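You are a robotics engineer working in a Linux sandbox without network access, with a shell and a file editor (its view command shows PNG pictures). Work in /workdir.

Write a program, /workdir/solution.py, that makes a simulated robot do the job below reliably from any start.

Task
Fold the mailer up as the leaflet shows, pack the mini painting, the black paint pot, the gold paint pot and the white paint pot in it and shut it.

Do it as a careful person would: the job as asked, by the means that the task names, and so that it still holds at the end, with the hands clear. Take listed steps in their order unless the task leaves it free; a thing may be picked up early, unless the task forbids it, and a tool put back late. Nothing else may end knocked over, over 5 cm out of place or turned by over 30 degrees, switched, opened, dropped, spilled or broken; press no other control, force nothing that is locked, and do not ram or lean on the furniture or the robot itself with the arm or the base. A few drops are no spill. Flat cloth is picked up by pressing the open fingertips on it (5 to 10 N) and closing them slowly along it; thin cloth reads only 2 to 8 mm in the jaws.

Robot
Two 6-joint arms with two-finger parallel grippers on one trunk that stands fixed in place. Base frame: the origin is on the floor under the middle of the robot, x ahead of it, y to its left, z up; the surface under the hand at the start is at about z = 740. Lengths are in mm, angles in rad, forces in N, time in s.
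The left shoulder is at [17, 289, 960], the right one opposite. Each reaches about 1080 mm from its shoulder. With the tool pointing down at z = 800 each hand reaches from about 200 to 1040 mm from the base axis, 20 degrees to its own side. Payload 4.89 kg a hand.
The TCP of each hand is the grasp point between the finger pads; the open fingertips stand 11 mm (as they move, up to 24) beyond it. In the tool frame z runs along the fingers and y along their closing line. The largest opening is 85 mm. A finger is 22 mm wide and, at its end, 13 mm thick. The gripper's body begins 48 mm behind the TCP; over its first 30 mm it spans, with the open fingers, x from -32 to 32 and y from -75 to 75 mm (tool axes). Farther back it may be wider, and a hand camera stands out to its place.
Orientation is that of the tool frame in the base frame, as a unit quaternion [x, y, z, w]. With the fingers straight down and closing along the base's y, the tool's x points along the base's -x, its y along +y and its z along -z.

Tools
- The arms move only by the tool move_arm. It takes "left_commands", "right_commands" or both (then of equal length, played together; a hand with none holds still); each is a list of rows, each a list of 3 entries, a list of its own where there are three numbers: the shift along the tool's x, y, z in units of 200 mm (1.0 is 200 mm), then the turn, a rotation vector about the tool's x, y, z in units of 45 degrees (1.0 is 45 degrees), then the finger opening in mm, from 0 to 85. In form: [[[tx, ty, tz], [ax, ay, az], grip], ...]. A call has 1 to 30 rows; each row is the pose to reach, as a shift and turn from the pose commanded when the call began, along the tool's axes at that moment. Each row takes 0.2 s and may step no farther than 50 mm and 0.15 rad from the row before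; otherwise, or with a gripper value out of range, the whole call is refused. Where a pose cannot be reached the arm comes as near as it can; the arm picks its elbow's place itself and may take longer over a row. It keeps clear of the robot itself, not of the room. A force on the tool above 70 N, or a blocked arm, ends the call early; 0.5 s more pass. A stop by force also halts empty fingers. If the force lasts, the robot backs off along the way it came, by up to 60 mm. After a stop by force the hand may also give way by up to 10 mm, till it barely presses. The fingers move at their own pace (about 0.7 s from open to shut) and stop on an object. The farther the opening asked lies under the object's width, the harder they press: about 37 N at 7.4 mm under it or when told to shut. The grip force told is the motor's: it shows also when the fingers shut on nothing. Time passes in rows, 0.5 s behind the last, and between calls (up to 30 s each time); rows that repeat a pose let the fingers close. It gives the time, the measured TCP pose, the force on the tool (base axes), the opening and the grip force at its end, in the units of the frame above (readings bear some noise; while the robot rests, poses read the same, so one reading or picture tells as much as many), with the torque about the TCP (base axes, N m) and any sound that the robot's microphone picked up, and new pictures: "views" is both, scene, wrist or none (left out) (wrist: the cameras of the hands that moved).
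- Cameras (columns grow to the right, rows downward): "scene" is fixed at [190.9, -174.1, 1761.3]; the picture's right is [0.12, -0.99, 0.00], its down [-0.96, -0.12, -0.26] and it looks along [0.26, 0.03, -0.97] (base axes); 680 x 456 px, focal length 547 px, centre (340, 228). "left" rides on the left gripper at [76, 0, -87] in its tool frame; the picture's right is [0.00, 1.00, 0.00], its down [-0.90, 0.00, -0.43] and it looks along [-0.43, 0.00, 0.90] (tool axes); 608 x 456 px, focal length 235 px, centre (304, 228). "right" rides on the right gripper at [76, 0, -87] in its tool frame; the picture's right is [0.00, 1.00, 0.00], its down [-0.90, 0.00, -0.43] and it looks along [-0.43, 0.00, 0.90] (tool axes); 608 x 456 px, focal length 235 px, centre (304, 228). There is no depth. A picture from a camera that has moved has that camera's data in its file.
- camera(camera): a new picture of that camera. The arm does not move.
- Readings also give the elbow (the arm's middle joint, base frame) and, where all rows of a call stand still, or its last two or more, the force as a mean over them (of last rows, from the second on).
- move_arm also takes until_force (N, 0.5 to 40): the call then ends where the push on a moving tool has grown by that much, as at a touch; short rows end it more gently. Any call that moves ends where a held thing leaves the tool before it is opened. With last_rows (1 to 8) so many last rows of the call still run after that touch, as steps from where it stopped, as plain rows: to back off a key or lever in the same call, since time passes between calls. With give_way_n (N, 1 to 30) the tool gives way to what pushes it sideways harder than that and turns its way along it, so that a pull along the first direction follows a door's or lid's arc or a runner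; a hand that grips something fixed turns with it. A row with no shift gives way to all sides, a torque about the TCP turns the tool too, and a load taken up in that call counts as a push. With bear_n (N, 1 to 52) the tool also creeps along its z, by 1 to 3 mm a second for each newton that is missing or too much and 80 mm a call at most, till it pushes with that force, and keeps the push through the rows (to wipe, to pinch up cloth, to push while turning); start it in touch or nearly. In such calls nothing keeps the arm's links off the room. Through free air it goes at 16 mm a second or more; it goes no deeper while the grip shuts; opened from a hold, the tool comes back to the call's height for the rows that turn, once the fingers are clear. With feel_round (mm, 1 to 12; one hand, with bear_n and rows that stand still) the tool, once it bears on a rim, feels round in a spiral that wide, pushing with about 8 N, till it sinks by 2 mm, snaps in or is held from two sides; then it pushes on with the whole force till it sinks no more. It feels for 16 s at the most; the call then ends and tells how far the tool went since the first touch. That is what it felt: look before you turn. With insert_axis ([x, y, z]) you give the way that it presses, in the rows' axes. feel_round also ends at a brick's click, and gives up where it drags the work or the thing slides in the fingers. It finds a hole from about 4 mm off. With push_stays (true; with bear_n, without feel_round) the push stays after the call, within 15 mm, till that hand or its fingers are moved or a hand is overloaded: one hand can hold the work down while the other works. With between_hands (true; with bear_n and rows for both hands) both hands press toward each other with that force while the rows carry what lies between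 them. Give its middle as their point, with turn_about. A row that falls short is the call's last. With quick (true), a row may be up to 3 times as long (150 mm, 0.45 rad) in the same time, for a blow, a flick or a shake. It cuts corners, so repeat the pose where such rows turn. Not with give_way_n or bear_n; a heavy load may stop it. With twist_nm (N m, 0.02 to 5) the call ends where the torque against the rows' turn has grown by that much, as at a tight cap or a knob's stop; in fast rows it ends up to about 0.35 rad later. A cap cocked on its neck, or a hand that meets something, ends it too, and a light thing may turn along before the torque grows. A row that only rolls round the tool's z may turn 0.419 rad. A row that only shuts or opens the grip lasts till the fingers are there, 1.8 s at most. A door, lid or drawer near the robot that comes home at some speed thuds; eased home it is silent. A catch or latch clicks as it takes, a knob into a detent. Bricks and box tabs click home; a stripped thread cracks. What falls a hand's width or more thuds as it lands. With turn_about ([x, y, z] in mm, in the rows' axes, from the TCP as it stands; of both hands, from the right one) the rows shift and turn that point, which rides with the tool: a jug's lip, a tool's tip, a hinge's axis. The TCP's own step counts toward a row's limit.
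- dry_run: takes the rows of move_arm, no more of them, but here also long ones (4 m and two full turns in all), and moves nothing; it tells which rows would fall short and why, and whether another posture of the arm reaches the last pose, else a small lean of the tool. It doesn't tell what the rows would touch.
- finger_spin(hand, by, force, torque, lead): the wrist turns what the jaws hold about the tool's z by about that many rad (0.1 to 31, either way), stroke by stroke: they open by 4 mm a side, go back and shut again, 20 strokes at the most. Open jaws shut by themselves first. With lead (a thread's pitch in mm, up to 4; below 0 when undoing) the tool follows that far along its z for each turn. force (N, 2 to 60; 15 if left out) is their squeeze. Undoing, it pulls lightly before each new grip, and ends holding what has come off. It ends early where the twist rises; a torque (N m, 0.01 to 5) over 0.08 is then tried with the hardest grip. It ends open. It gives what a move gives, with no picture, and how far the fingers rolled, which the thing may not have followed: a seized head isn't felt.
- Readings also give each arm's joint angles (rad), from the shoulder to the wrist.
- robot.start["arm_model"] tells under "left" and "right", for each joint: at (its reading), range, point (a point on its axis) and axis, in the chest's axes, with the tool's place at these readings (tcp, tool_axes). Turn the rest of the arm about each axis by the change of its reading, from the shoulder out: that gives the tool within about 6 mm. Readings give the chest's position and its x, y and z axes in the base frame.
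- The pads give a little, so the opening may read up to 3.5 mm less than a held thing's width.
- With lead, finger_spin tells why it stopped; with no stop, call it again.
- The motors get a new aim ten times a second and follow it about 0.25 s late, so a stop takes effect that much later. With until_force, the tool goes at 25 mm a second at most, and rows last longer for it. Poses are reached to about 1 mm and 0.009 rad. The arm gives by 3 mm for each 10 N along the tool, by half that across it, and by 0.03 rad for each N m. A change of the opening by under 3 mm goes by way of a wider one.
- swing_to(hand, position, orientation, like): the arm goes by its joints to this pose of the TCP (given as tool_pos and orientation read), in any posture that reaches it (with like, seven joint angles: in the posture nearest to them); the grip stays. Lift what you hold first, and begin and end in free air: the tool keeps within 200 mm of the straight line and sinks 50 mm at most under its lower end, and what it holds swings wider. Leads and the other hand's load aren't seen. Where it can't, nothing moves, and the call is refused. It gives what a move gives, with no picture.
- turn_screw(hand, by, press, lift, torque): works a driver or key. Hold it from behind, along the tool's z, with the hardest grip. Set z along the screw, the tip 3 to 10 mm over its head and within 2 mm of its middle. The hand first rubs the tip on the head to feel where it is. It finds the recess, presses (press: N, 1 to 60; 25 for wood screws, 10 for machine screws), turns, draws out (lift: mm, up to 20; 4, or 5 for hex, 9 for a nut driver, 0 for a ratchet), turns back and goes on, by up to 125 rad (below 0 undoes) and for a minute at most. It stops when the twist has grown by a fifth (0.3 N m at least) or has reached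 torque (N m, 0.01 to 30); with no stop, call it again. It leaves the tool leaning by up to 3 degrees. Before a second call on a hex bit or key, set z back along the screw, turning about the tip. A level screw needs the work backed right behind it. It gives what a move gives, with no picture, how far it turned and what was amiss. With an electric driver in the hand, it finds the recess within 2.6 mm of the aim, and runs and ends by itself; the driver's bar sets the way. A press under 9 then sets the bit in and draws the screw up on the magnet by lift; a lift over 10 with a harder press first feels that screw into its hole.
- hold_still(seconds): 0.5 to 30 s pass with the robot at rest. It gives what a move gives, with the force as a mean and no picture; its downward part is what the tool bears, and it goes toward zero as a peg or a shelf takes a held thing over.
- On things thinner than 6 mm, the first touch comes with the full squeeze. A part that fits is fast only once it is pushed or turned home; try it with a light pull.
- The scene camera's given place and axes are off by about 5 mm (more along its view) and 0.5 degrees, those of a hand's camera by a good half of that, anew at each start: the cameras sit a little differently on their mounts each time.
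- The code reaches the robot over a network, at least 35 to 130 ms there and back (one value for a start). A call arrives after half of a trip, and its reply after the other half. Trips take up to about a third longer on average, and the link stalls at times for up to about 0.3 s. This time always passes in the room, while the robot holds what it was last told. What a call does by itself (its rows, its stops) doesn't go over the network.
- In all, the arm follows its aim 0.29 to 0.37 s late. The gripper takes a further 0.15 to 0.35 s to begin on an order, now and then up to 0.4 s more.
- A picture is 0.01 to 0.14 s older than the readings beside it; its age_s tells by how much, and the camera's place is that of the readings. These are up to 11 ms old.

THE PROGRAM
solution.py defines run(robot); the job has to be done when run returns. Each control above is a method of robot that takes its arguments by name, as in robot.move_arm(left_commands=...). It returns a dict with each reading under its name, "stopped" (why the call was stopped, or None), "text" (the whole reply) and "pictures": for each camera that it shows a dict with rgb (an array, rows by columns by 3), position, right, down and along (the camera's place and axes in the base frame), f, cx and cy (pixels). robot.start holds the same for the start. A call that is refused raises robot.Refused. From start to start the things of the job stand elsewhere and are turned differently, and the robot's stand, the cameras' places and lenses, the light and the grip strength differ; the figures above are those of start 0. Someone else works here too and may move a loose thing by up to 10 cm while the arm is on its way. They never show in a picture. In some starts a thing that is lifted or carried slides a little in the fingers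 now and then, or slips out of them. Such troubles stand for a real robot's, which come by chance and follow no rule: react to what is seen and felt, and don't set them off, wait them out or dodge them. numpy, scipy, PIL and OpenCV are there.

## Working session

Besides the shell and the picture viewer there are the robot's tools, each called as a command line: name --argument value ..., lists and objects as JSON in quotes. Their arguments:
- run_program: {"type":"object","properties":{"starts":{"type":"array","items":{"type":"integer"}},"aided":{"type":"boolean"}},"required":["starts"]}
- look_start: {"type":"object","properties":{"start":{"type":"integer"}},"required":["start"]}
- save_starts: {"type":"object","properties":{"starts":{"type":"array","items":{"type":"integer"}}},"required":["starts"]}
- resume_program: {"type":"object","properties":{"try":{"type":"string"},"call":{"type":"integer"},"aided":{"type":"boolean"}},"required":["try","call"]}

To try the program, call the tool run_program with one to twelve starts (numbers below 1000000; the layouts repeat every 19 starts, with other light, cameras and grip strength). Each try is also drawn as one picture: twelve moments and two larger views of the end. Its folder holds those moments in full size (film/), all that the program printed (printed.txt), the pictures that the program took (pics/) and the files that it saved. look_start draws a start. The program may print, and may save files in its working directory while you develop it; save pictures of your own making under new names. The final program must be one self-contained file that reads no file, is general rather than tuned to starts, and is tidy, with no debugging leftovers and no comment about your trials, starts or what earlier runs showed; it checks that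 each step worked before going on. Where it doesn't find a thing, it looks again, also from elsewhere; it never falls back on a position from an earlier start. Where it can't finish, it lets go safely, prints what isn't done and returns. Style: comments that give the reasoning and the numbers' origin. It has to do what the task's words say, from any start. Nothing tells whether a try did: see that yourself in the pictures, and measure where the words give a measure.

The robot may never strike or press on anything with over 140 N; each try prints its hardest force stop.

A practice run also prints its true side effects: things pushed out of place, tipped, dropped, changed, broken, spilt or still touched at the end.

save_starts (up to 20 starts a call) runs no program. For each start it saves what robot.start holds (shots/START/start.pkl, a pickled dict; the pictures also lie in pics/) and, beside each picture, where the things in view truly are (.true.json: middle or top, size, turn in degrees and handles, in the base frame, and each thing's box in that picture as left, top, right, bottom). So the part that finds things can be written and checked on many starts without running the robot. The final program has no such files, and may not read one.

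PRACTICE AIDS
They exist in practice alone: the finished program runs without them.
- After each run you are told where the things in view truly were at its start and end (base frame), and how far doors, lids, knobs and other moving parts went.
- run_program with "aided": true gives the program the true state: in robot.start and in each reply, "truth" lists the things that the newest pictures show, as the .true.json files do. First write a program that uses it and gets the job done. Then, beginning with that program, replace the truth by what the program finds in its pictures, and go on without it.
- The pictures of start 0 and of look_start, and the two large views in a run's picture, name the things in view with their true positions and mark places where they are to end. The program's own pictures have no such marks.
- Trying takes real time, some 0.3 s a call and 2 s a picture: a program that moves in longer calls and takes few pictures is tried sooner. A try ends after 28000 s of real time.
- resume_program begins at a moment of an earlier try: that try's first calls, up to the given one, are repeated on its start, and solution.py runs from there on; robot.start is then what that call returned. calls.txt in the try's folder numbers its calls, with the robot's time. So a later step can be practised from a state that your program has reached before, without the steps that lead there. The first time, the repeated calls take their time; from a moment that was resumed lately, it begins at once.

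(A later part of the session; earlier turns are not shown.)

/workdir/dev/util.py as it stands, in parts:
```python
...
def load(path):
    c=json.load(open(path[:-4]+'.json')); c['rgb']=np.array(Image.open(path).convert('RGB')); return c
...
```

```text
truly, at the start (base frame, mm): mailer middle [423.0, 220.0, 741.0], turned -60.0 degrees; mini painting middle [389.0, -158.0, 754.0], turned -162.0 degrees; mailer inside top [426.0, 222.0, 743.0], turned -60.0 degrees; black paint pot middle [468.0, -77.0, 758.0], turned -174.0 degrees; gold paint pot middle [486.0, -153.0, 758.0], turned -165.0 degrees; white paint pot middle [504.0, -229.0, 758.0], turned -156.0 degrees; mailer leaflet middle [753.0, -77.0, 873.0], turned -84.0 degrees; mailer back wall middle [491.0, 260.0, 741.0], turned to -0.0 degrees (shut 90.0, open 0.0); mailer lid middle [558.0, 299.0, 741.0], turned to -0.0 degrees (shut 90.0, open 0.0); mailer right back ear middle [545.0, 164.0, 741.0], turned to 0.0 degrees (shut 90.0, open 0.0); mailer right lid wing middle [608.0, 213.0, 741.0], turned to 0.0 degrees (shut 90.0, open 0.0); mailer left back ear middle [435.0, 354.0, 741.0], turned to 0.0 degrees (shut 90.0, open 0.0); mailer right outer wall middle [482.0, 118.0, 741.0], turned to -0.0 degrees (shut 90.0, open 0.0); mailer left lid wing middle [509.0, 385.0, 741.0], turned to 0.0 degrees (shut 90.0, open 0.0); mailer tuck flap middle [622.0, 335.0, 741.0], turned to -0.0 degrees (shut 90.0, open 0.0); mailer left outer wall middle [363.0, 323.0, 741.0], turned to -0.0 degrees (shut 90.0, open 0.0)
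truly, at the end (base frame, mm): gold paint pot middle [460.0, 185.0, 760.0], turned -98.0 degrees; mailer left wall top middle [504.0, 427.0, 797.0], turned to 84.8 degrees (shut 90.0, open 0.0); mailer right wall top middle [507.0, 252.0, 797.0], turned to 83.9 degrees (shut 90.0, open 0.0); mailer left lid wing middle [505.0, 418.0, 774.0], turned to 92.2 degrees (shut 90.0, open 0.0); mailer right lid wing middle [507.0, 261.0, 774.0], turned to 91.9 degrees (shut 90.0, open 0.0); mailer left outer wall middle [504.0, 430.0, 769.0], turned to 89.5 degrees (shut 90.0, open 0.0); mailer right outer wall middle [507.0, 248.0, 769.0], turned to 89.5 degrees (shut 90.0, open 0.0); mailer left inner wall middle [504.0, 423.0, 770.0], turned to 94.4 degrees (shut 90.0, open 0.0); mailer right inner wall middle [507.0, 255.0, 771.0], turned to 95.3 degrees (shut 90.0, open 0.0); mailer lid middle [506.0, 339.0, 794.0], turned to 91.3 degrees (shut 90.0, open 0.0); mailer front wall middle [454.0, 338.0, 769.0], turned to 89.0 degrees (shut 90.0, open 0.0); mailer tuck flap middle [457.0, 338.0, 768.0], turned to 88.3 degrees (shut 90.0, open 0.0); mailer back wall middle [556.0, 340.0, 769.0], turned to 91.4 degrees (shut 90.0, open 0.0); mailer leaflet middle [753.0, -77.0, 873.0], turned -84.0 degrees; small goods board middle [438.0, -167.0, 743.0], turned -166.0 degrees
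truly, parts that move: mailer back wall turns from 90 (shut) to 0 (open) degrees: -0 at the start, -0 to 148.3 on the way, 91.4 at the end; mailer lid turns from 90 (shut) to 0 (open) degrees: -0 at the start, -1.7 to 91.3 on the way, 91.3 at the end; mailer right back ear turns from 90 (shut) to 0 (open) degrees: 0 at the start, -12.1 to 165 on the way, 89.4 at the end; mailer right lid wing turns from 90 (shut) to 0 (open) degrees: 0 at the start, 0 to 156.4 on the way, 91.9 at the end; mailer left back ear turns from 90 (shut) to 0 (open) degrees: 0 at the start, -28 to 166.1 on the way, 89.5 at the end; mailer right outer wall turns from 90 (shut) to 0 (open) degrees: -0 at the start, -0 to 90.8 on the way, 89.5 at the end; mailer left lid wing turns from 90 (shut) to 0 (open) degrees: 0 at the start, 0 to 156.9 on the way, 92.2 at the end; mailer tuck flap turns from 90 (shut) to 0 (open) degrees: -0 at the start, -0 to 115.9 on the way, 88.3 at the end
Setback: stopped in row 8 (right hand): the held thing left the tool; the commanded pose is now the measured one.
The gold paint pot is not to be seen, and was last in the mailer.
The gold paint pot is not to be seen, and was last in the mailer.
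The mailer is folded, packed and shut.

start 140: the program ran to its end; ended at 773 s after 400 calls; force stops 0; side effects: none; picture: runs/060_start140/film.png
truly, at the start (base frame, mm): mailer middle [456.0, 247.0, 741.0], turned -58.0 degrees; mini painting middle [533.0, -238.0, 754.0], turned -27.0 degrees; mailer inside top [459.0, 249.0, 743.0], turned -58.0 degrees; black paint pot middle [421.0, -242.0, 758.0], turned -39.0 degrees; gold paint pot middle [461.0, -175.0, 758.0], turned -30.0 degrees; white paint pot middle [501.0, -107.0, 758.0], turned -21.0 degrees; mailer right outer wall middle [519.0, 147.0, 741.0], turned to -0.0 degrees (shut 90.0, open 0.0); mailer right back ear middle [580.0, 196.0, 741.0], turned to 0.0 degrees (shut 90.0, open 0.0); mailer right wall top middle [536.0, 121.0, 741.0], turned to -0.0 degrees (shut 90.0, open 0.0); mailer back wall middle [523.0, 289.0, 741.0], turned to -0.0 degrees (shut 90.0, open 0.0); mailer right inner wall middle [552.0, 95.0, 741.0], turned to -0.0 degrees (shut 90.0, open 0.0); mailer right front ear middle [449.0, 112.0, 741.0], turned to -0.0 degrees (shut 90.0, open 0.0); mailer right lid wing middle [642.0, 247.0, 741.0], turned to 0.0 degrees (shut 90.0, open 0.0); mailer front wall middle [389.0, 204.0, 741.0], turned to 0.0 degrees (shut 90.0, open 0.0); mailer lid middle [588.0, 331.0, 741.0], turned to -0.0 degrees (shut 90.0, open 0.0); small goods board middle [505.0, -198.0, 743.0], turned -31.0 degrees
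truly, at the end (base frame, mm): mailer left wall top middle [510.0, 423.0, 797.0], turned to 87.6 degrees (shut 90.0, open 0.0); mailer right wall top middle [511.0, 248.0, 797.0], turned to 86.3 degrees (shut 90.0, open 0.0); mailer left lid wing middle [511.0, 414.0, 774.0], turned to 92.5 degrees (shut 90.0, open 0.0); mailer right lid wing middle [511.0, 257.0, 774.0], turned to 91.8 degrees (shut 90.0, open 0.0); mailer left outer wall middle [510.0, 427.0, 769.0], turned to 89.5 degrees (shut 90.0, open 0.0); mailer right outer wall middle [511.0, 245.0, 769.0], turned to 89.5 degrees (shut 90.0, open 0.0); mailer right inner wall middle [511.0, 252.0, 770.0], turned to 92.9 degrees (shut 90.0, open 0.0); mailer left inner wall middle [510.0, 419.0, 770.0], turned to 91.6 degrees (shut 90.0, open 0.0); mailer lid middle [511.0, 336.0, 794.0], turned to 91.3 degrees (shut 90.0, open 0.0); mailer front wall middle [458.0, 335.0, 769.0], turned to 89.0 degrees (shut 90.0, open 0.0); mailer tuck flap middle [461.0, 335.0, 768.0], turned to 88.3 degrees (shut 90.0, open 0.0); mailer back wall middle [561.0, 336.0, 769.0], turned to 91.4 degrees (shut 90.0, open 0.0); mailer leaflet middle [780.0, -97.0, 873.0], turned -92.0 degrees
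truly, parts that move: mailer right outer wall turns from 90 (shut) to 0 (open) degrees: -0 at the start, -0 to 90.8 on the way, 89.5 at the end; mailer right back ear turns from 90 (shut) to 0 (open) degrees: 0 at the start, -12.4 to 165.2 on the way, 89.4 at the end; mailer right wall top turns from 90 (shut) to 0 (open) degrees: -0 at the start, -0 to 95.4 on the way, 86.3 at the end; mailer back wall turns from 90 (shut) to 0 (open) degrees: -0 at the start, -0.1 to 148.3 on the way, 91.4 at the end; mailer right inner wall turns from 90 (shut) to 0 (open) degrees: -0 at the start, -0 to 101.7 on the way, 92.9 at the end; mailer right front ear turns from 90 (shut) to 0 (open) degrees: -0 at the start, -23 to 168.2 on the way, 89.4 at the end; mailer right lid wing turns from 90 (shut) to 0 (open) degrees: 0 at the start, 0 to 156.2 on the way, 91.8 at the end; mailer front wall turns from 90 (shut) to 0 (open) degrees: 0 at the start, 0 to 144.5 on the way, 89 at the end
The mailer is folded, packed and shut.

start 141: the program ran to its end; ended at 752 s after 393 calls; force stops 0; side effects: none; picture: runs/060_start141/film.png
truly, at the start (base frame, mm): mailer middle [447.0, 303.0, 741.0], turned -114.0 degrees; mini painting middle [492.0, -113.0, 754.0], turned -102.0 degrees; mailer inside top [450.0, 302.0, 743.0], turned -114.0 degrees; black paint pot middle [460.0, -5.0, 758.0], turned -114.0 degrees; gold paint pot middle [535.0, -26.0, 758.0], turned -105.0 degrees; white paint pot middle [610.0, -47.0, 758.0], turned -96.0 degrees; small goods board middle [523.0, -75.0, 743.0], turned -106.0 degrees; mailer left back ear middle [562.0, 372.0, 741.0], turned to 0.0 degrees (shut 90.0, open 0.0); mailer back wall middle [519.0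, 271.0, 741.0], turned to -0.0 degrees (shut 90.0, open 0.0); mailer left lid wing middle [631.0, 331.0, 741.0], turned to 0.0 degrees (shut 90.0, open 0.0); mailer leaflet middle [795.0, -105.0, 873.0], turned -90.0 degrees; mailer lid middle [590.0, 240.0, 741.0], turned to -0.0 degrees (shut 90.0, open 0.0); mailer left outer wall middle [495.0, 412.0, 741.0], turned to -0.0 degrees (shut 90.0, open 0.0); mailer left wall top middle [507.0, 440.0, 741.0], turned to -0.0 degrees (shut 90.0, open 0.0); mailer left inner wall middle [519.0, 467.0, 741.0], turned to -0.0 degrees (shut 90.0, open 0.0); mailer tuck flap middle [657.0, 210.0, 741.0], turned to -0.0 degrees (shut 90.0, open 0.0)
truly, at the end (base frame, mm): mailer left wall top middle [505.0, 420.0, 797.0], turned to 89.2 degrees (shut 90.0, open 0.0); mailer right wall top middle [505.0, 244.0, 797.0], turned to 87.9 degrees (shut 90.0, open 0.0); mailer left lid wing middle [506.0, 411.0, 774.0], turned to 92.3 degrees (shut 90.0, open 0.0); mailer right lid wing middle [506.0, 253.0, 774.0], turned to 91.8 degrees (shut 90.0, open 0.0); mailer left outer wall middle [505.0, 423.0, 769.0], turned to 89.5 degrees (shut 90.0, open 0.0); mailer right outer wall middle [505.0, 241.0, 769.0], turned to 89.5 degrees (shut 90.0, open 0.0); mailer left inner wall middle [505.0, 416.0, 770.0], turned to 90.0 degrees (shut 90.0, open 0.0); mailer right inner wall middle [505.0, 248.0, 770.0], turned to 91.3 degrees (shut 90.0, open 0.0); mailer lid middle [505.0, 332.0, 794.0], turned to 91.3 degrees (shut 90.0, open 0.0); mailer front wall middle [453.0, 332.0, 769.0], turned to 89.0 degrees (shut 90.0, open 0.0); mailer tuck flap middle [456.0, 332.0, 768.0], turned to 88.3 degrees (shut 90.0, open 0.0); mailer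 back wall middle [556.0, 332.0, 769.0], turned to 91.4 degrees (shut 90.0, open 0.0); small goods board middle [523.0, -75.0, 743.0], turned -106.0 degrees
truly, parts that move: mailer left back ear turns from 90 (shut) to 0 (open) degrees: 0 at the start, -31.2 to 165.8 on the way, 89.4 at the end; mailer back wall turns from 90 (shut) to 0 (open) degrees: -0 at the start, -0.1 to 149.1 on the way, 91.4 at the end; mailer left lid wing turns from 90 (shut) to 0 (open) degrees: 0 at the start, 0 to 158.3 on the way, 92.3 at the end; mailer lid turns from 90 (shut) to 0 (open) degrees: -0 at the start, -0.9 to 91.3 on the way, 91.3 at the end; mailer left outer wall turns from 90 (shut) to 0 (open) degrees: -0 at the start, -0.2 to 90.7 on the way, 89.5 at the end; mailer left wall top turns from 90 (shut) to 0 (open) degrees: -0 at the start, -0 to 97.9 on the way, 89.2 at the end; mailer left inner wall turns from 90 (shut) to 0 (open) degrees: -0 at the start, -0 to 101.9 on the way, 90 at the end; mailer tuck flap turns from 90 (shut) to 0 (open) degrees: -0 at the start, -0 to 118.4 on the way, 88.3 at the end
The mailer is folded, packed and shut.

start 142: the program ran to its end; ended at 804 s after 396 calls; force stops 0; side effects: none; picture: runs/060_start142/film.png
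truly, at the start (base frame, mm): mailer middle [458.0, 197.0, 741.0], turned -91.0 degrees; mini painting middle [491.0, -204.0, 754.0], turned -130.0 degrees; mailer inside top [462.0, 197.0, 743.0], turned -91.0 degrees; black paint pot middle [514.0, -94.0, 758.0], turned -142.0 degrees; gold paint pot middle [570.0, -148.0, 758.0], turned -133.0 degrees; white paint pot middle [626.0, -202.0, 758.0], turned -124.0 degrees; small goods board middle [537.0, -186.0, 743.0], turned -134.0 degrees; mailer lid middle [614.0, 195.0, 741.0], turned to -0.0 degrees (shut 90.0, open 0.0); mailer tuck flap middle [688.0, 194.0, 741.0], turned to -0.0 degrees (shut 90.0, open 0.0); mailer back wall middle [537.0, 196.0, 741.0], turned to -0.0 degrees (shut 90.0, open 0.0); mailer right lid wing middle [613.0, 96.0, 741.0], turned to 0.0 degrees (shut 90.0, open 0.0); mailer left lid wing middle [616.0, 295.0, 741.0], turned to 0.0 degrees (shut 90.0, open 0.0); mailer right back ear middle [534.0, 87.0, 741.0], turned to 0.0 degrees (shut 90.0, open 0.0); mailer leaflet middle [834.0, -101.0, 873.0], turned -86.0 degrees; mailer left back ear middle [537.0, 306.0, 741.0], turned to 0.0 degrees (shut 90.0, open 0.0); mailer right outer wall middle [456.0, 79.0, 741.0], turned to -0.0 degrees (shut 90.0, open 0.0)
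truly, at the end (base frame, mm): mailer left wall top middle [510.0, 428.0, 797.0], turned to 88.2 degrees (shut 90.0, open 0.0); mailer right wall top middle [510.0, 253.0, 797.0], turned to 85.1 degrees (shut 90.0, open 0.0); mailer left lid wing middle [510.0, 419.0, 774.0], turned to 91.7 degrees (shut 90.0, open 0.0); mailer right lid wing middle [511.0, 261.0, 774.0], turned to 91.1 degrees (shut 90.0, open 0.0); mailer left outer wall middle [510.0, 431.0, 769.0], turned to 89.5 degrees (shut 90.0, open 0.0); mailer right outer wall middle [510.0, 249.0, 769.0], turned to 89.5 degrees (shut 90.0, open 0.0); mailer left inner wall middle [510.0, 424.0, 770.0], turned to 91.1 degrees (shut 90.0, open 0.0); mailer right inner wall middle [510.0, 256.0, 770.0], turned to 94.2 degrees (shut 90.0, open 0.0); mailer lid middle [510.0, 340.0, 794.0], turned to 91.3 degrees (shut 90.0, open 0.0); mailer front wall middle [458.0, 340.0, 769.0], turned to 89.0 degrees (shut 90.0, open 0.0); mailer tuck flap middle [461.0, 340.0, 768.0], turned to 88.3 degrees (shut 90.0, open 0.0); mailer back wall middle [561.0, 340.0, 769.0], turned to 91.4 degrees (shut 90.0, open 0.0)
truly, parts that move: mailer lid turns from 90 (shut) to 0 (open) degrees: -0 at the start, -0 to 91.3 on the way, 91.3 at the end; mailer tuck flap turns from 90 (shut) to 0 (open) degrees: -0 at the start, -0 to 126.3 on the way, 88.3 at the end; mailer back wall turns from 90 (shut) to 0 (open) degrees: -0 at the start, -0.1 to 149.1 on the way, 91.4 at the end; mailer right lid wing turns from 90 (shut) to 0 (open) degrees: 0 at the start, 0 to 155.4 on the way, 91.1 at the end; mailer left lid wing turns from 90 (shut) to 0 (open) degrees: 0 at the start, 0 to 156.1 on the way, 91.7 at the end; mailer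 right back ear turns from 90 (shut) to 0 (open) degrees: 0 at the start, -14.1 to 167.2 on the way, 90 at the end; mailer left back ear turns from 90 (shut) to 0 (open) degrees: 0 at the start, -31.4 to 165.5 on the way, 89.4 at the end; mailer right outer wall turns from 90 (shut) to 0 (open) degrees: -0 at the start, -0 to 90.7 on the way, 89.5 at the end
The mailer is folded, packed and shut.

start 143: the program ran to its end; ended at 763 s after 396 calls; force stops 0; side effects: none; picture: runs/060_start143/film.png
truly, at the start (base frame, mm): mailer middle [461.0, 171.0, 741.0], turned -112.0 degrees; mini painting middle [588.0, -153.0, 754.0], turned 88.0 degrees; mailer inside top [464.0, 169.0, 743.0], turned -112.0 degrees; black paint pot middle [638.0, -254.0, 758.0], turned 76.0 degrees; gold paint pot middle [561.0, -246.0, 758.0], turned 85.0 degrees; white paint pot middle [483.0, -238.0, 758.0], turned 94.0 degrees; mailer back wall middle [534.0, 142.0, 741.0], turned to -0.0 degrees (shut 90.0, open 0.0); mailer left back ear middle [573.0, 244.0, 741.0], turned to 0.0 degrees (shut 90.0, open 0.0); mailer left outer wall middle [505.0, 281.0, 741.0], turned to -0.0 degrees (shut 90.0, open 0.0); mailer left wall top middle [516.0, 310.0, 741.0], turned to -0.0 degrees (shut 90.0, open 0.0); mailer lid middle [606.0, 113.0, 741.0], turned to -0.0 degrees (shut 90.0, open 0.0); mailer left lid wing middle [643.0, 205.0, 741.0], turned to 0.0 degrees (shut 90.0, open 0.0); mailer front wall middle [388.0, 200.0, 741.0], turned to 0.0 degrees (shut 90.0, open 0.0); mailer left inner wall middle [527.0, 337.0, 741.0], turned to -0.0 degrees (shut 90.0, open 0.0); mailer left front ear middle [429.0, 302.0, 741.0], turned to -0.0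 degrees (shut 90.0, open 0.0); small goods board middle [564.0, -196.0, 743.0], turned 84.0 degrees
truly, at the end (base frame, mm): mailer right wall top middle [502.0, 245.0, 797.0], turned to 79.8 degrees (shut 90.0, open 0.0); mailer left wall top middle [502.0, 420.0, 797.0], turned to 82.4 degrees (shut 90.0, open 0.0); mailer right lid wing middle [503.0, 254.0, 774.0], turned to 92.0 degrees (shut 90.0, open 0.0); mailer left lid wing middle [503.0, 411.0, 774.0], turned to 93.8 degrees (shut 90.0, open 0.0); mailer right outer wall middle [502.0, 242.0, 769.0], turned to 89.6 degrees (shut 90.0, open 0.0); mailer left outer wall middle [502.0, 424.0, 769.0], turned to 89.5 degrees (shut 90.0, open 0.0); mailer right inner wall middle [502.0, 249.0, 771.0], turned to 99.3 degrees (shut 90.0, open 0.0); mailer left inner wall middle [502.0, 417.0, 771.0], turned to 96.8 degrees (shut 90.0, open 0.0); mailer lid middle [502.0, 333.0, 794.0], turned to 91.4 degrees (shut 90.0, open 0.0); mailer front wall middle [450.0, 333.0, 769.0], turned to 89.0 degrees (shut 90.0, open 0.0); mailer tuck flap middle [453.0, 333.0, 768.0], turned to 88.2 degrees (shut 90.0, open 0.0); mailer back wall middle [553.0, 333.0, 769.0], turned to 91.3 degrees (shut 90.0, open 0.0)
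truly, parts that move: mailer back wall turns from 90 (shut) to 0 (open) degrees: -0 at the start, -0 to 149.3 on the way, 91.3 at the end; mailer left back ear turns from 90 (shut) to 0 (open) degrees: 0 at the start, -32.2 to 165.9 on the way, 89.4 at the end; mailer left outer wall turns from 90 (shut) to 0 (open) degrees: -0 at the start, -0.2 to 90.7 on the way, 89.5 at the end; mailer left wall top turns from 90 (shut) to 0 (open) degrees: -0 at the start, -0 to 82.9 on the way, 82.4 at the end; mailer lid turns from 90 (shut) to 0 (open) degrees: -0 at the start, -0 to 91.4 on the way, 91.4 at the end; mailer left lid wing turns from 90 (shut) to 0 (open) degrees: 0 at the start, 0 to 159.5 on the way, 93.8 at the end; mailer front wall turns from 90 (shut) to 0 (open) degrees: 0 at the start, 0 to 139.7 on the way, 89 at the end; mailer left inner wall turns from 90 (shut) to 0 (open) degrees: -0 at the start, -0 to 107.4 on the way, 96.8 at the end
The mailer is folded, packed and shut.

start 144: the program ran to its end; ended at 779 s after 403 calls; force stops 0; side effects: none; picture: runs/060_start144/film.png
truly, at the start (base frame, mm): mailer middle [813.0, 202.0, 741.0], turned -30.0 degrees; mini painting middle [787.0, -124.0, 754.0], turned 157.0 degrees; mailer inside top [815.0, 205.0, 743.0], turned -30.0 degrees; black paint pot middle [899.0, -114.0, 758.0], turned 145.0 degrees; gold paint pot middle [863.0, -183.0, 758.0], turned 154.0 degrees; white paint pot middle [827.0, -253.0, 758.0], turned 163.0 degrees; mailer left inner wall middle [657.0, 291.0, 741.0], turned to -0.0 degrees (shut 90.0, open 0.0); mailer left wall top middle [683.0, 276.0, 741.0], turned to -0.0 degrees (shut 90.0, open 0.0); mailer left outer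 wall middle [710.0, 261.0, 741.0], turned to -0.0 degrees (shut 90.0, open 0.0); mailer left front ear middle [679.0, 189.0, 741.0], turned to -0.0 degrees (shut 90.0, open 0.0); mailer left back ear middle [756.0, 324.0, 741.0], turned to 0.0 degrees (shut 90.0, open 0.0); small goods board middle [818.0, -162.0, 743.0], turned 153.0 degrees; mailer left lid wing middle [805.0, 387.0, 741.0], turned to 0.0 degrees (shut 90.0, open 0.0); mailer front wall middle [773.0, 133.0, 741.0], turned to 0.0 degrees (shut 90.0, open 0.0); mailer back wall middle [852.0, 270.0, 741.0], turned to -0.0 degrees (shut 90.0, open 0.0); mailer lid middle [891.0, 337.0, 741.0], turned to -0.0 degrees (shut 90.0, open 0.0)
truly, at the end (base frame, mm): mailer left wall top middle [700.0, 311.0, 797.0], turned to 87.4 degrees (shut 90.0, open 0.0); mailer right wall top middle [700.0, 136.0, 797.0], turned to 85.7 degrees (shut 90.0, open 0.0); mailer left lid wing middle [701.0, 302.0, 774.0], turned to 92.8 degrees (shut 90.0, open 0.0); mailer right lid wing middle [701.0, 145.0, 774.0], turned to 92.6 degrees (shut 90.0, open 0.0); mailer left outer wall middle [700.0, 314.0, 769.0], turned to 89.5 degrees (shut 90.0, open 0.0); mailer right outer wall middle [700.0, 132.0, 769.0], turned to 89.5 degrees (shut 90.0, open 0.0); mailer left inner wall middle [700.0, 307.0, 770.0], turned to 91.8 degrees (shut 90.0, open 0.0); mailer right inner wall middle [700.0, 139.0, 770.0], turned to 93.5 degrees (shut 90.0, open 0.0); mailer lid middle [701.0, 223.0, 794.0], turned to 91.7 degrees (shut 90.0, open 0.0); mailer front wall middle [649.0, 223.0, 769.0], turned to 89.4 degrees (shut 90.0, open 0.0); mailer back wall middle [751.0, 223.0, 769.0], turned to 91.0 degrees (shut 90.0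, open 0.0); small goods board middle [818.0, -162.0, 743.0], turned 153.0 degrees
truly, parts that move: mailer left inner wall turns from 90 (shut) to 0 (open) degrees: -0 at the start, -0 to 103.9 on the way, 91.8 at the end; mailer left wall top turns from 90 (shut) to 0 (open) degrees: -0 at the start, -0 to 95.6 on the way, 87.4 at the end; mailer left outer wall turns from 90 (shut) to 0 (open) degrees: -0 at the start, -0.3 to 90.8 on the way, 89.5 at the end; mailer left front ear turns from 90 (shut) to 0 (open) degrees: -0 at the start, -13.5 to 169.5 on the way, 89.4 at the end; mailer left back ear turns from 90 (shut) to 0 (open) degrees: 0 at the start, -27.9 to 162.5 on the way, 89.4 at the end; mailer left lid wing turns from 90 (shut) to 0 (open) degrees: 0 at the start, 0 to 158 on the way, 92.8 at the end; mailer front wall turns from 90 (shut) to 0 (open) degrees: 0 at the start, 0 to 141.2 on the way, 89.4 at the end; mailer back wall turns from 90 (shut) to 0 (open) degrees: -0 at the start, -0 to 148.3 on the way, 91 at the end
The mailer is folded, packed and shut.

start 145: the program ran to its end; ended at 748 s after 397 calls; force stops 0; side effects: none; picture: runs/060_start145/film.png
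truly, at the start (base frame, mm): mailer middle [484.0, 292.0, 741.0], turned -100.0 degrees; mini painting middle [442.0, -122.0, 754.0], turned 160.0 degrees; mailer inside top [488.0, 292.0, 743.0], turned -100.0 degrees; black paint pot middle [554.0, -106.0, 758.0], turned 148.0 degrees; gold paint pot middle [522.0, -177.0, 758.0], turned 157.0 degrees; white paint pot middle [489.0, -248.0, 758.0], turned 166.0 degrees; small goods board middle [475.0, -159.0, 743.0], turned 156.0 degrees; mailer tuck flap middle [711.0, 254.0, 741.0], turned to -0.0 degrees (shut 90.0, open 0.0); mailer lid middle [638.0, 266.0, 741.0], turned to -0.0 degrees (shut 90.0, open 0.0); mailer left lid wing middle [656.0, 364.0, 741.0], turned to 0.0 degrees (shut 90.0, open 0.0); mailer leaflet middle [755.0, -147.0, 873.0], turned -92.0 degrees; mailer back wall middle [562.0, 279.0, 741.0], turned to -0.0 degrees (shut 90.0, open 0.0); mailer left back ear middle [579.0, 388.0, 741.0], turned to 0.0 degrees (shut 90.0, open 0.0); mailer right lid wing middle [622.0, 168.0, 741.0], turned to 0.0 degrees (shut 90.0, open 0.0); mailer right back ear middle [542.0, 171.0, 741.0], turned to 0.0 degrees (shut 90.0, open 0.0); mailer left outer wall middle [504.0, 409.0, 741.0], turned to -0.0 degrees (shut 90.0, open 0.0)
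truly, at the end (base frame, mm): mailer middle [506.0, 340.0, 741.0], turned -88.0 degrees; mailer left wall top middle [503.0, 427.0, 796.0], turned to 92.2 degrees (shut 90.0, open 0.0); mailer right wall top middle [509.0, 252.0, 796.0], turned to 91.0 degrees (shut 90.0, open 0.0); mailer left lid wing middle [504.0, 419.0, 774.0], turned to 90.8 degrees (shut 90.0, open 0.0); mailer left outer wall middle [503.0, 431.0, 769.0], turned to 89.5 degrees (shut 90.0, open 0.0); mailer right lid wing middle [509.0, 261.0, 774.0], turned to 92.0 degrees (shut 90.0, open 0.0); mailer left inner wall middle [503.0, 424.0, 770.0], turned to 87.0 degrees (shut 90.0, open 0.0); mailer right outer wall middle [509.0, 249.0, 769.0], turned to 89.5 degrees (shut 90.0, open 0.0); mailer right inner wall middle [509.0, 256.0, 770.0], turned to 88.3 degrees (shut 90.0, open 0.0); mailer lid middle [506.0, 340.0, 794.0], turned to 91.3 degrees (shut 90.0, open 0.0); mailer front wall middle [454.0, 338.0, 769.0], turned to 89.0 degrees (shut 90.0, open 0.0); mailer tuck flap middle [457.0, 338.0, 768.0], turned to 88.3 degrees (shut 90.0, open 0.0); mailer back wall middle [557.0, 341.0, 769.0], turned to 91.4 degrees (shut 90.0, open 0.0); small goods board middle [475.0, -159.0, 743.0], turned 156.0 degrees
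truly, parts that move: mailer tuck flap turns from 90 (shut) to 0 (open) degrees: -0 at the start, -0 to 116.2 on the way, 88.3 at the end; mailer lid turns from 90 (shut) to 0 (open) degrees: -0 at the start, -0.1 to 91.3 on the way, 91.3 at the end; mailer left lid wing turns from 90 (shut) to 0 (open) degrees: 0 at the start, 0 to 155 on the way, 90.8 at the end; mailer back wall turns from 90 (shut) to 0 (open) degrees: -0 at the start, -0 to 148.4 on the way, 91.4 at the end; mailer left back ear turns from 90 (shut) to 0 (open) degrees: 0 at the start, -28.3 to 164.9 on the way, 89.4 at the end; mailer right lid wing turns from 90 (shut) to 0 (open) degrees: 0 at the start, 0 to 157.4 on the way, 92 at the end; mailer right back ear turns from 90 (shut) to 0 (open) degrees: 0 at the start, -12.4 to 165.4 on the way, 89.9 at the end; mailer left outer wall turns from 90 (shut) to 0 (open) degrees: -0 at the start, -0.2 to 90.7 on the way, 89.5 at the end
The mailer is folded, packed and shut.

start 146: the program ran to its end; ended at 787 s after 393 calls; force stops 0; side effects: none; picture: runs/060_start146/film.png
truly, at the start (base frame, mm): mailer middle [538.0, 237.0, 741.0], turned -95.0 degrees; mini painting middle [524.0, -117.0, 754.0], turned 170.0 degrees; mailer inside top [542.0, 236.0, 743.0], turned -95.0 degrees; black paint pot middle [631.0, -82.0, 758.0], turned 158.0 degrees; gold paint pot middle [612.0, -158.0, 758.0], turned 167.0 degrees; white paint pot middle [593.0, -233.0, 758.0], turned 176.0 degrees; small goods board middle [563.0, -147.0, 743.0], turned 166.0 degrees; mailer lid middle [694.0, 223.0, 741.0], turned to -0.0 degrees (shut 90.0, open 0.0); mailer back wall middle [617.0, 230.0, 741.0], turned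 to -0.0 degrees (shut 90.0, open 0.0); mailer left lid wing middle [703.0, 322.0, 741.0], turned to 0.0 degrees (shut 90.0, open 0.0); mailer left back ear middle [625.0, 339.0, 741.0], turned to 0.0 degrees (shut 90.0, open 0.0); mailer tuck flap middle [767.0, 217.0, 741.0], turned to -0.0 degrees (shut 90.0, open 0.0); mailer right lid wing middle [686.0, 124.0, 741.0], turned to 0.0 degrees (shut 90.0, open 0.0); mailer right back ear middle [606.0, 121.0, 741.0], turned to 0.0 degrees (shut 90.0, open 0.0); mailer left outer wall middle [548.0, 355.0, 741.0], turned to -0.0 degrees (shut 90.0, open 0.0); mailer left wall top middle [551.0, 386.0, 741.0], turned to -0.0 degrees (shut 90.0, open 0.0)
truly, at the end (base frame, mm): mailer left wall top middle [499.0, 422.0, 796.0], turned to 91.0 degrees (shut 90.0, open 0.0); mailer right wall top middle [502.0, 247.0, 796.0], turned to 90.9 degrees (shut 90.0, open 0.0); mailer left lid wing middle [500.0, 414.0, 774.0], turned to 91.0 degrees (shut 90.0, open 0.0); mailer right lid wing middle [502.0, 256.0, 774.0], turned to 91.8 degrees (shut 90.0, open 0.0); mailer left outer wall middle [499.0, 425.0, 769.0], turned to 89.5 degrees (shut 90.0, open 0.0); mailer right outer wall middle [502.0, 243.0, 769.0], turned to 89.5 degrees (shut 90.0, open 0.0); mailer left inner wall middle [499.0, 418.0, 770.0], turned to 88.2 degrees (shut 90.0, open 0.0); mailer right inner wall middle [502.0, 251.0, 770.0], turned to 88.4 degrees (shut 90.0, open 0.0); mailer lid middle [501.0, 334.0, 794.0], turned to 91.3 degrees (shut 90.0, open 0.0); mailer front wall middle [448.0, 334.0, 769.0], turned to 89.0 degrees (shut 90.0, open 0.0); mailer tuck flap middle [451.0, 334.0, 768.0], turned to 88.3 degrees (shut 90.0,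 open 0.0); mailer back wall middle [551.0, 335.0, 769.0], turned to 91.4 degrees (shut 90.0, open 0.0); small goods board middle [563.0, -147.0, 743.0], turned 166.0 degrees
truly, parts that move: mailer lid turns from 90 (shut) to 0 (open) degrees: -0 at the start, -0.5 to 91.3 on the way, 91.3 at the end; mailer back wall turns from 90 (shut) to 0 (open) degrees: -0 at the start, -0.1 to 148.2 on the way, 91.4 at the end; mailer left lid wing turns from 90 (shut) to 0 (open) degrees: 0 at the start, 0 to 157.3 on the way, 91 at the end; mailer left back ear turns from 90 (shut) to 0 (open) degrees: 0 at the start, -27.8 to 165.6 on the way, 89.4 at the end; mailer tuck flap turns from 90 (shut) to 0 (open) degrees: -0 at the start, -0 to 115.8 on the way, 88.3 at the end; mailer right lid wing turns from 90 (shut) to 0 (open) degrees: 0 at the start, 0 to 158.9 on the way, 91.8 at the end; mailer right back ear turns from 90 (shut) to 0 (open) degrees: 0 at the start, -12.1 to 163.9 on the way, 89.4 at the end; mailer left outer wall turns from 90 (shut) to 0 (open) degrees: -0 at the start, -0.2 to 90.7 on the way, 89.5 at the end
The mailer is folded, packed and shut.

start 147: the program ran to its end; ended at 804 s after 396 calls; force stops 0; side effects: none; picture: runs/060_start147/film.png
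truly, at the start (base frame, mm): mailer middle [460.0, 235.0, 741.0], turned -98.0 degrees; mini painting middle [484.0, -221.0, 754.0], turned -65.0 degrees; mailer inside top [464.0, 234.0, 743.0], turned -98.0 degrees; black paint pot middle [394.0, -153.0, 758.0], turned -77.0 degrees; gold paint pot middle [467.0, -125.0, 758.0], turned -68.0 degrees; white paint pot middle [540.0, -98.0, 758.0], turned -59.0 degrees; mailer leaflet middle [774.0, -95.0, 873.0], turned -88.0 degrees; mailer left lid wing middle [630.0, 311.0, 741.0], turned to 0.0 degrees (shut 90.0, open 0.0); mailer left back ear middle [553.0, 332.0, 741.0], turned to 0.0 degrees (shut 90.0, open 0.0); mailer lid middle [615.0, 212.0, 741.0], turned to -0.0 degrees (shut 90.0, open 0.0); mailer tuck flap middle [688.0, 202.0, 741.0], turned to -0.0 degrees (shut 90.0, open 0.0); mailer back wall middle [538.0, 224.0, 741.0], turned to -0.0 degrees (shut 90.0, open 0.0); small goods board middle [487.0, -171.0, 743.0], turned -69.0 degrees; mailer left outer wall middle [477.0, 352.0, 741.0], turned to -0.0 degrees (shut 90.0, open 0.0); mailer left wall top middle [482.0, 383.0, 741.0], turned to -0.0 degrees (shut 90.0, open 0.0); mailer left inner wall middle [486.0, 412.0, 741.0], turned to -0.0 degrees (shut 90.0, open 0.0)
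truly, at the end (base frame, mm): mailer right wall top middle [505.0, 250.0, 797.0], turned to 88.7 degrees (shut 90.0, open 0.0); mailer left wall top middle [502.0, 425.0, 797.0], turned to 90.4 degrees (shut 90.0, open 0.0); mailer right lid wing middle [505.0, 259.0, 774.0], turned to 92.0 degrees (shut 90.0, open 0.0); mailer left lid wing middle [503.0, 416.0, 774.0], turned to 92.0 degrees (shut 90.0, open 0.0); mailer right outer wall middle [505.0, 247.0, 769.0], turned to 89.5 degrees (shut 90.0, open 0.0); mailer left outer wall middle [502.0, 429.0, 769.0], turned to 89.5 degrees (shut 90.0, open 0.0); mailer right inner wall middle [504.0, 254.0, 770.0], turned to 90.5 degrees (shut 90.0, open 0.0); mailer left inner wall middle [502.0, 422.0, 770.0], turned to 88.9 degrees (shut 90.0, open 0.0); mailer lid middle [503.0, 338.0, 794.0], turned to 91.3 degrees (shut 90.0, open 0.0); mailer front wall middle [451.0, 337.0, 769.0], turned to 89.0 degrees (shut 90.0, open 0.0); mailer tuck flap middle [454.0, 337.0, 768.0], turned to 88.3 degrees (shut 90.0, open 0.0); mailer back wall middle [554.0, 338.0, 769.0], turned to 91.4 degrees (shut 90.0, open 0.0); small goods board middle [487.0, -171.0, 743.0], turned -69.0 degrees; mailer leaflet middle [774.0, -95.0, 873.0], turned -88.0 degrees
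truly, parts that move: mailer left lid wing turns from 90 (shut) to 0 (open) degrees: 0 at the start, 0 to 156.7 on the way, 92 at the end; mailer left back ear turns from 90 (shut) to 0 (open) degrees: 0 at the start, -27.8 to 165 on the way, 89.4 at the end; mailer lid turns from 90 (shut) to 0 (open) degrees: -0 at the start, -1.4 to 91.3 on the way, 91.3 at the end; mailer tuck flap turns from 90 (shut) to 0 (open) degrees: -0 at the start, -0 to 121 on the way, 88.3 at the end; mailer back wall turns from 90 (shut) to 0 (open) degrees: -0 at the start, -0.1 to 148.1 on the way, 91.4 at the end; mailer left outer wall turns from 90 (shut) to 0 (open) degrees: -0 at the start, -0.2 to 90.7 on the way, 89.5 at the end; mailer left wall top turns from 90 (shut) to 0 (open) degrees: -0 at the start, -0 to 97.3 on the way, 90.4 at the end; mailer left inner wall turns from 90 (shut) to 0 (open) degrees: -0 at the start, -0 to 101.7 on the way, 88.9 at the end
The mailer is folded, packed and shut.
```

View /workdir/runs/060_start139/film.png

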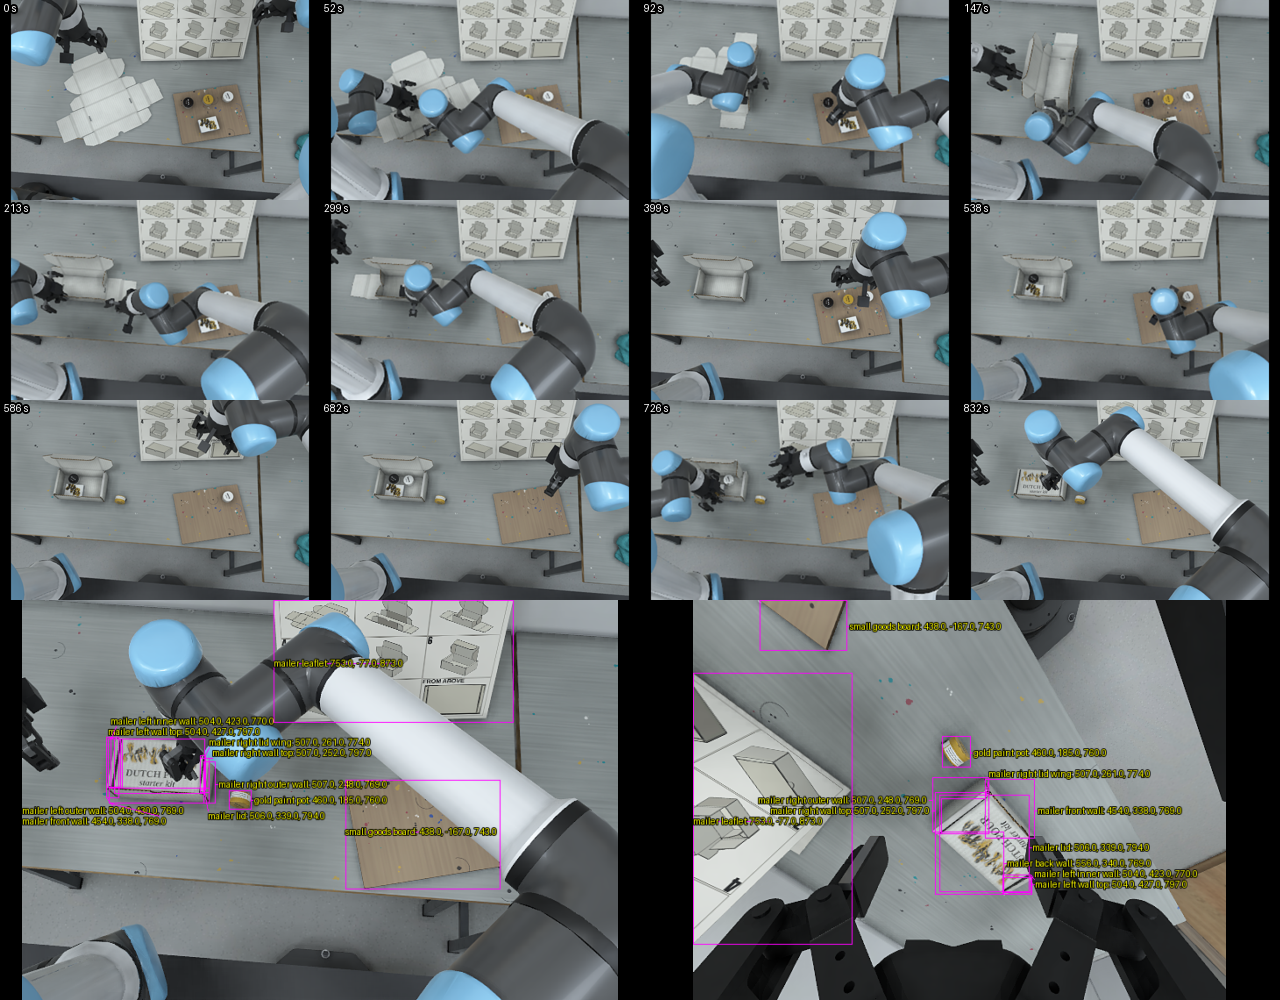

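```bash
cd /workdir && cp solution.py old/final_060.py && ls runs/060_start139 runs/060_start139/pics | tr '\n' ' ' | sed 's/[0-9]*_[a-z]*.json //g'; echo; sed -n '262,300p' runs/060_start139/calls.txt | cut -c1-170
```

```text
runs/060_start139: calls.txt film film.png pics printed.txt solution.py  runs/060_start139/pics: 000_left.png 000_right.png 000_scene.png 002_left.png 003_right.png 004_scene.png 007_left.png 008_right.png 011_left.png 012_right.png 014_left.png 015_right.png 018_left.png 019_right.png 038_left.png 039_right.png 043_left.png 044_right.png 057_left.png 058_right.png 060_left.png 061_right.png 079_left.png 080_right.png 083_left.png 084_right.png 101_left.png 102_right.png 106_left.png 107_right.png 117_left.png 118_right.png 132_left.png 133_right.png 138_left.png 139_right.png 142_left.png 143_right.png 161_left.png 162_right.png 175_left.png 176_right.png 192_left.png 193_right.png 202_left.png 203_right.png 219_left.png 220_right.png 226_left.png 227_right.png 229_scene.png 230_right.png 232_scene.png 233_right.png 236_right.png 238_right.png 242_left.png 243_right.png 254_left.png 255_right.png 263_left.png 264_right.png 268_right.png 270_right.png 275_left.png 276_right.png 286_left.png 287_right.png 295_left.png 296_right.png 300_right.png 302_right.png 307_left.png 308_right.png 314_left.png 315_right.png 318_left.png 319_right.png 323_left.png 324_right.png 326_left.png 327_right.png 329_scene.png 330_right.png 332_scene.png 333_right.png 335_scene.png 336_right.png 338_scene.png 339_right.png 343_right.png 345_right.png 349_left.png 350_right.png 361_left.png 362_right.png 365_left.png 366_right.png 368_left.png 369_right.png 371_left.png 372_right.png 375_left.png 376_right.png 379_left.png 380_right.png 384_left.png 385_right.png 388_left.png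 389_right.png 391_left.png 392_right.png 394_scene.png 395_right.png 397_scene.png 398_right.png 400_scene.png 401_right.png 403_scene.png 404_right.png 408_left.png 409_right.png 411_left.png 412_right.png 427_left.png 428_right.png 430_left.png 431_right.png 446_left.png 447_right.png 449_left.png 450_right.png 480_left.png 481_right.png 483_left.png 484_right.png 490_left.png 491_right.png 
262 534.6 s camera
263 537.8 s move_arm
264 539.7 s move_arm
265 543.0 s move_arm
266 543.0 s camera
267 543.1 s camera
268 545.6 s move_arm
269 547.1 s move_arm
270 550.6 s move_arm
271 551.5 s swing_to
272 552.4 s swing_to
273 552.4 s camera
274 552.5 s camera
275 554.5 s move_arm
276 558.6 s move_arm
277 558.7 s camera
278 558.8 s camera
279 565.6 s move_arm
280 567.3 s move_arm
281 567.4 s camera
282 567.5 s camera
283 570.2 s move_arm
284 570.2 s camera
285 570.3 s camera
286 574.8 s move_arm
287 575.0 s camera
288 575.0 s camera
289 578.7 s move_arm
290 578.8 s camera
291 578.9 s camera
292 581.9 s move_arm
293 582.0 s camera
294 582.1 s camera
295 585.8 s move_arm
296 585.9 s camera
297 586.0 s camera
298 589.6 s move_arm
299 591.3 s move_arm
300 594.6 s move_arm
```

```bash
cd /workdir && cat > tmp/lastin.py <<'E'
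"""the program's last look into the open mailer, for each start of a run"""
import sys,glob,json,cv2,numpy as np
tiles=[]
for d in sorted(glob.glob(f'/workdir/runs/{sys.argv[1]}_start*')):
    best=None
    for f in sorted(glob.glob(d+'/pics/*_right.json')):
        j=json.load(open(f)); j=j.get('camera',j); p=np.array(j['position']); a=np.array(j['along'])
        if 930<p[2]<965 and a[1]>0.25 and a[2]<-0.88 and p[1]>100: best=f
    im=cv2.imread(best[:-4]+'png')[0:330,30:470].copy() if best else np.zeros((330,440,3),np.uint8)
    cv2.putText(im,d[-3:]+' '+(best or '')[-14:-11],(5,22),0,0.7,(0,0,255),2); tiles.append(im)
while len(tiles)%4: tiles.append(tiles[0]*0)
cv2.imwrite(sys.argv[2],np.vstack([np.hstack(tiles[i:i+4]) for i in range(0,len(tiles),4)]))
E
cat runs/060_start139/pics/379_left.json | tr -d ' \n' | cut -c1-400; echo; python3 tmp/lastin.py 060 tmp/in.png; python3 - <<'E'
import cv2,numpy as np
d='/workdir/runs/060_start139/pics/'
cv2.imwrite('/workdir/tmp/v.png',np.vstack([np.hstack([cv2.imread(d+n+'_right.png') for n in r]) for r in (('315','319'),('327','330'))]))
E
```

```text
{"position":[413.9,617.5,1059.5],"right":[0.766,0.6429,0.0038],"down":[0.5787,-0.692,0.4315],"along":[0.28,-0.3284,-0.9021],"f":234.8,"cx":304.0,"cy":228.0,"age_s":0.019}
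```

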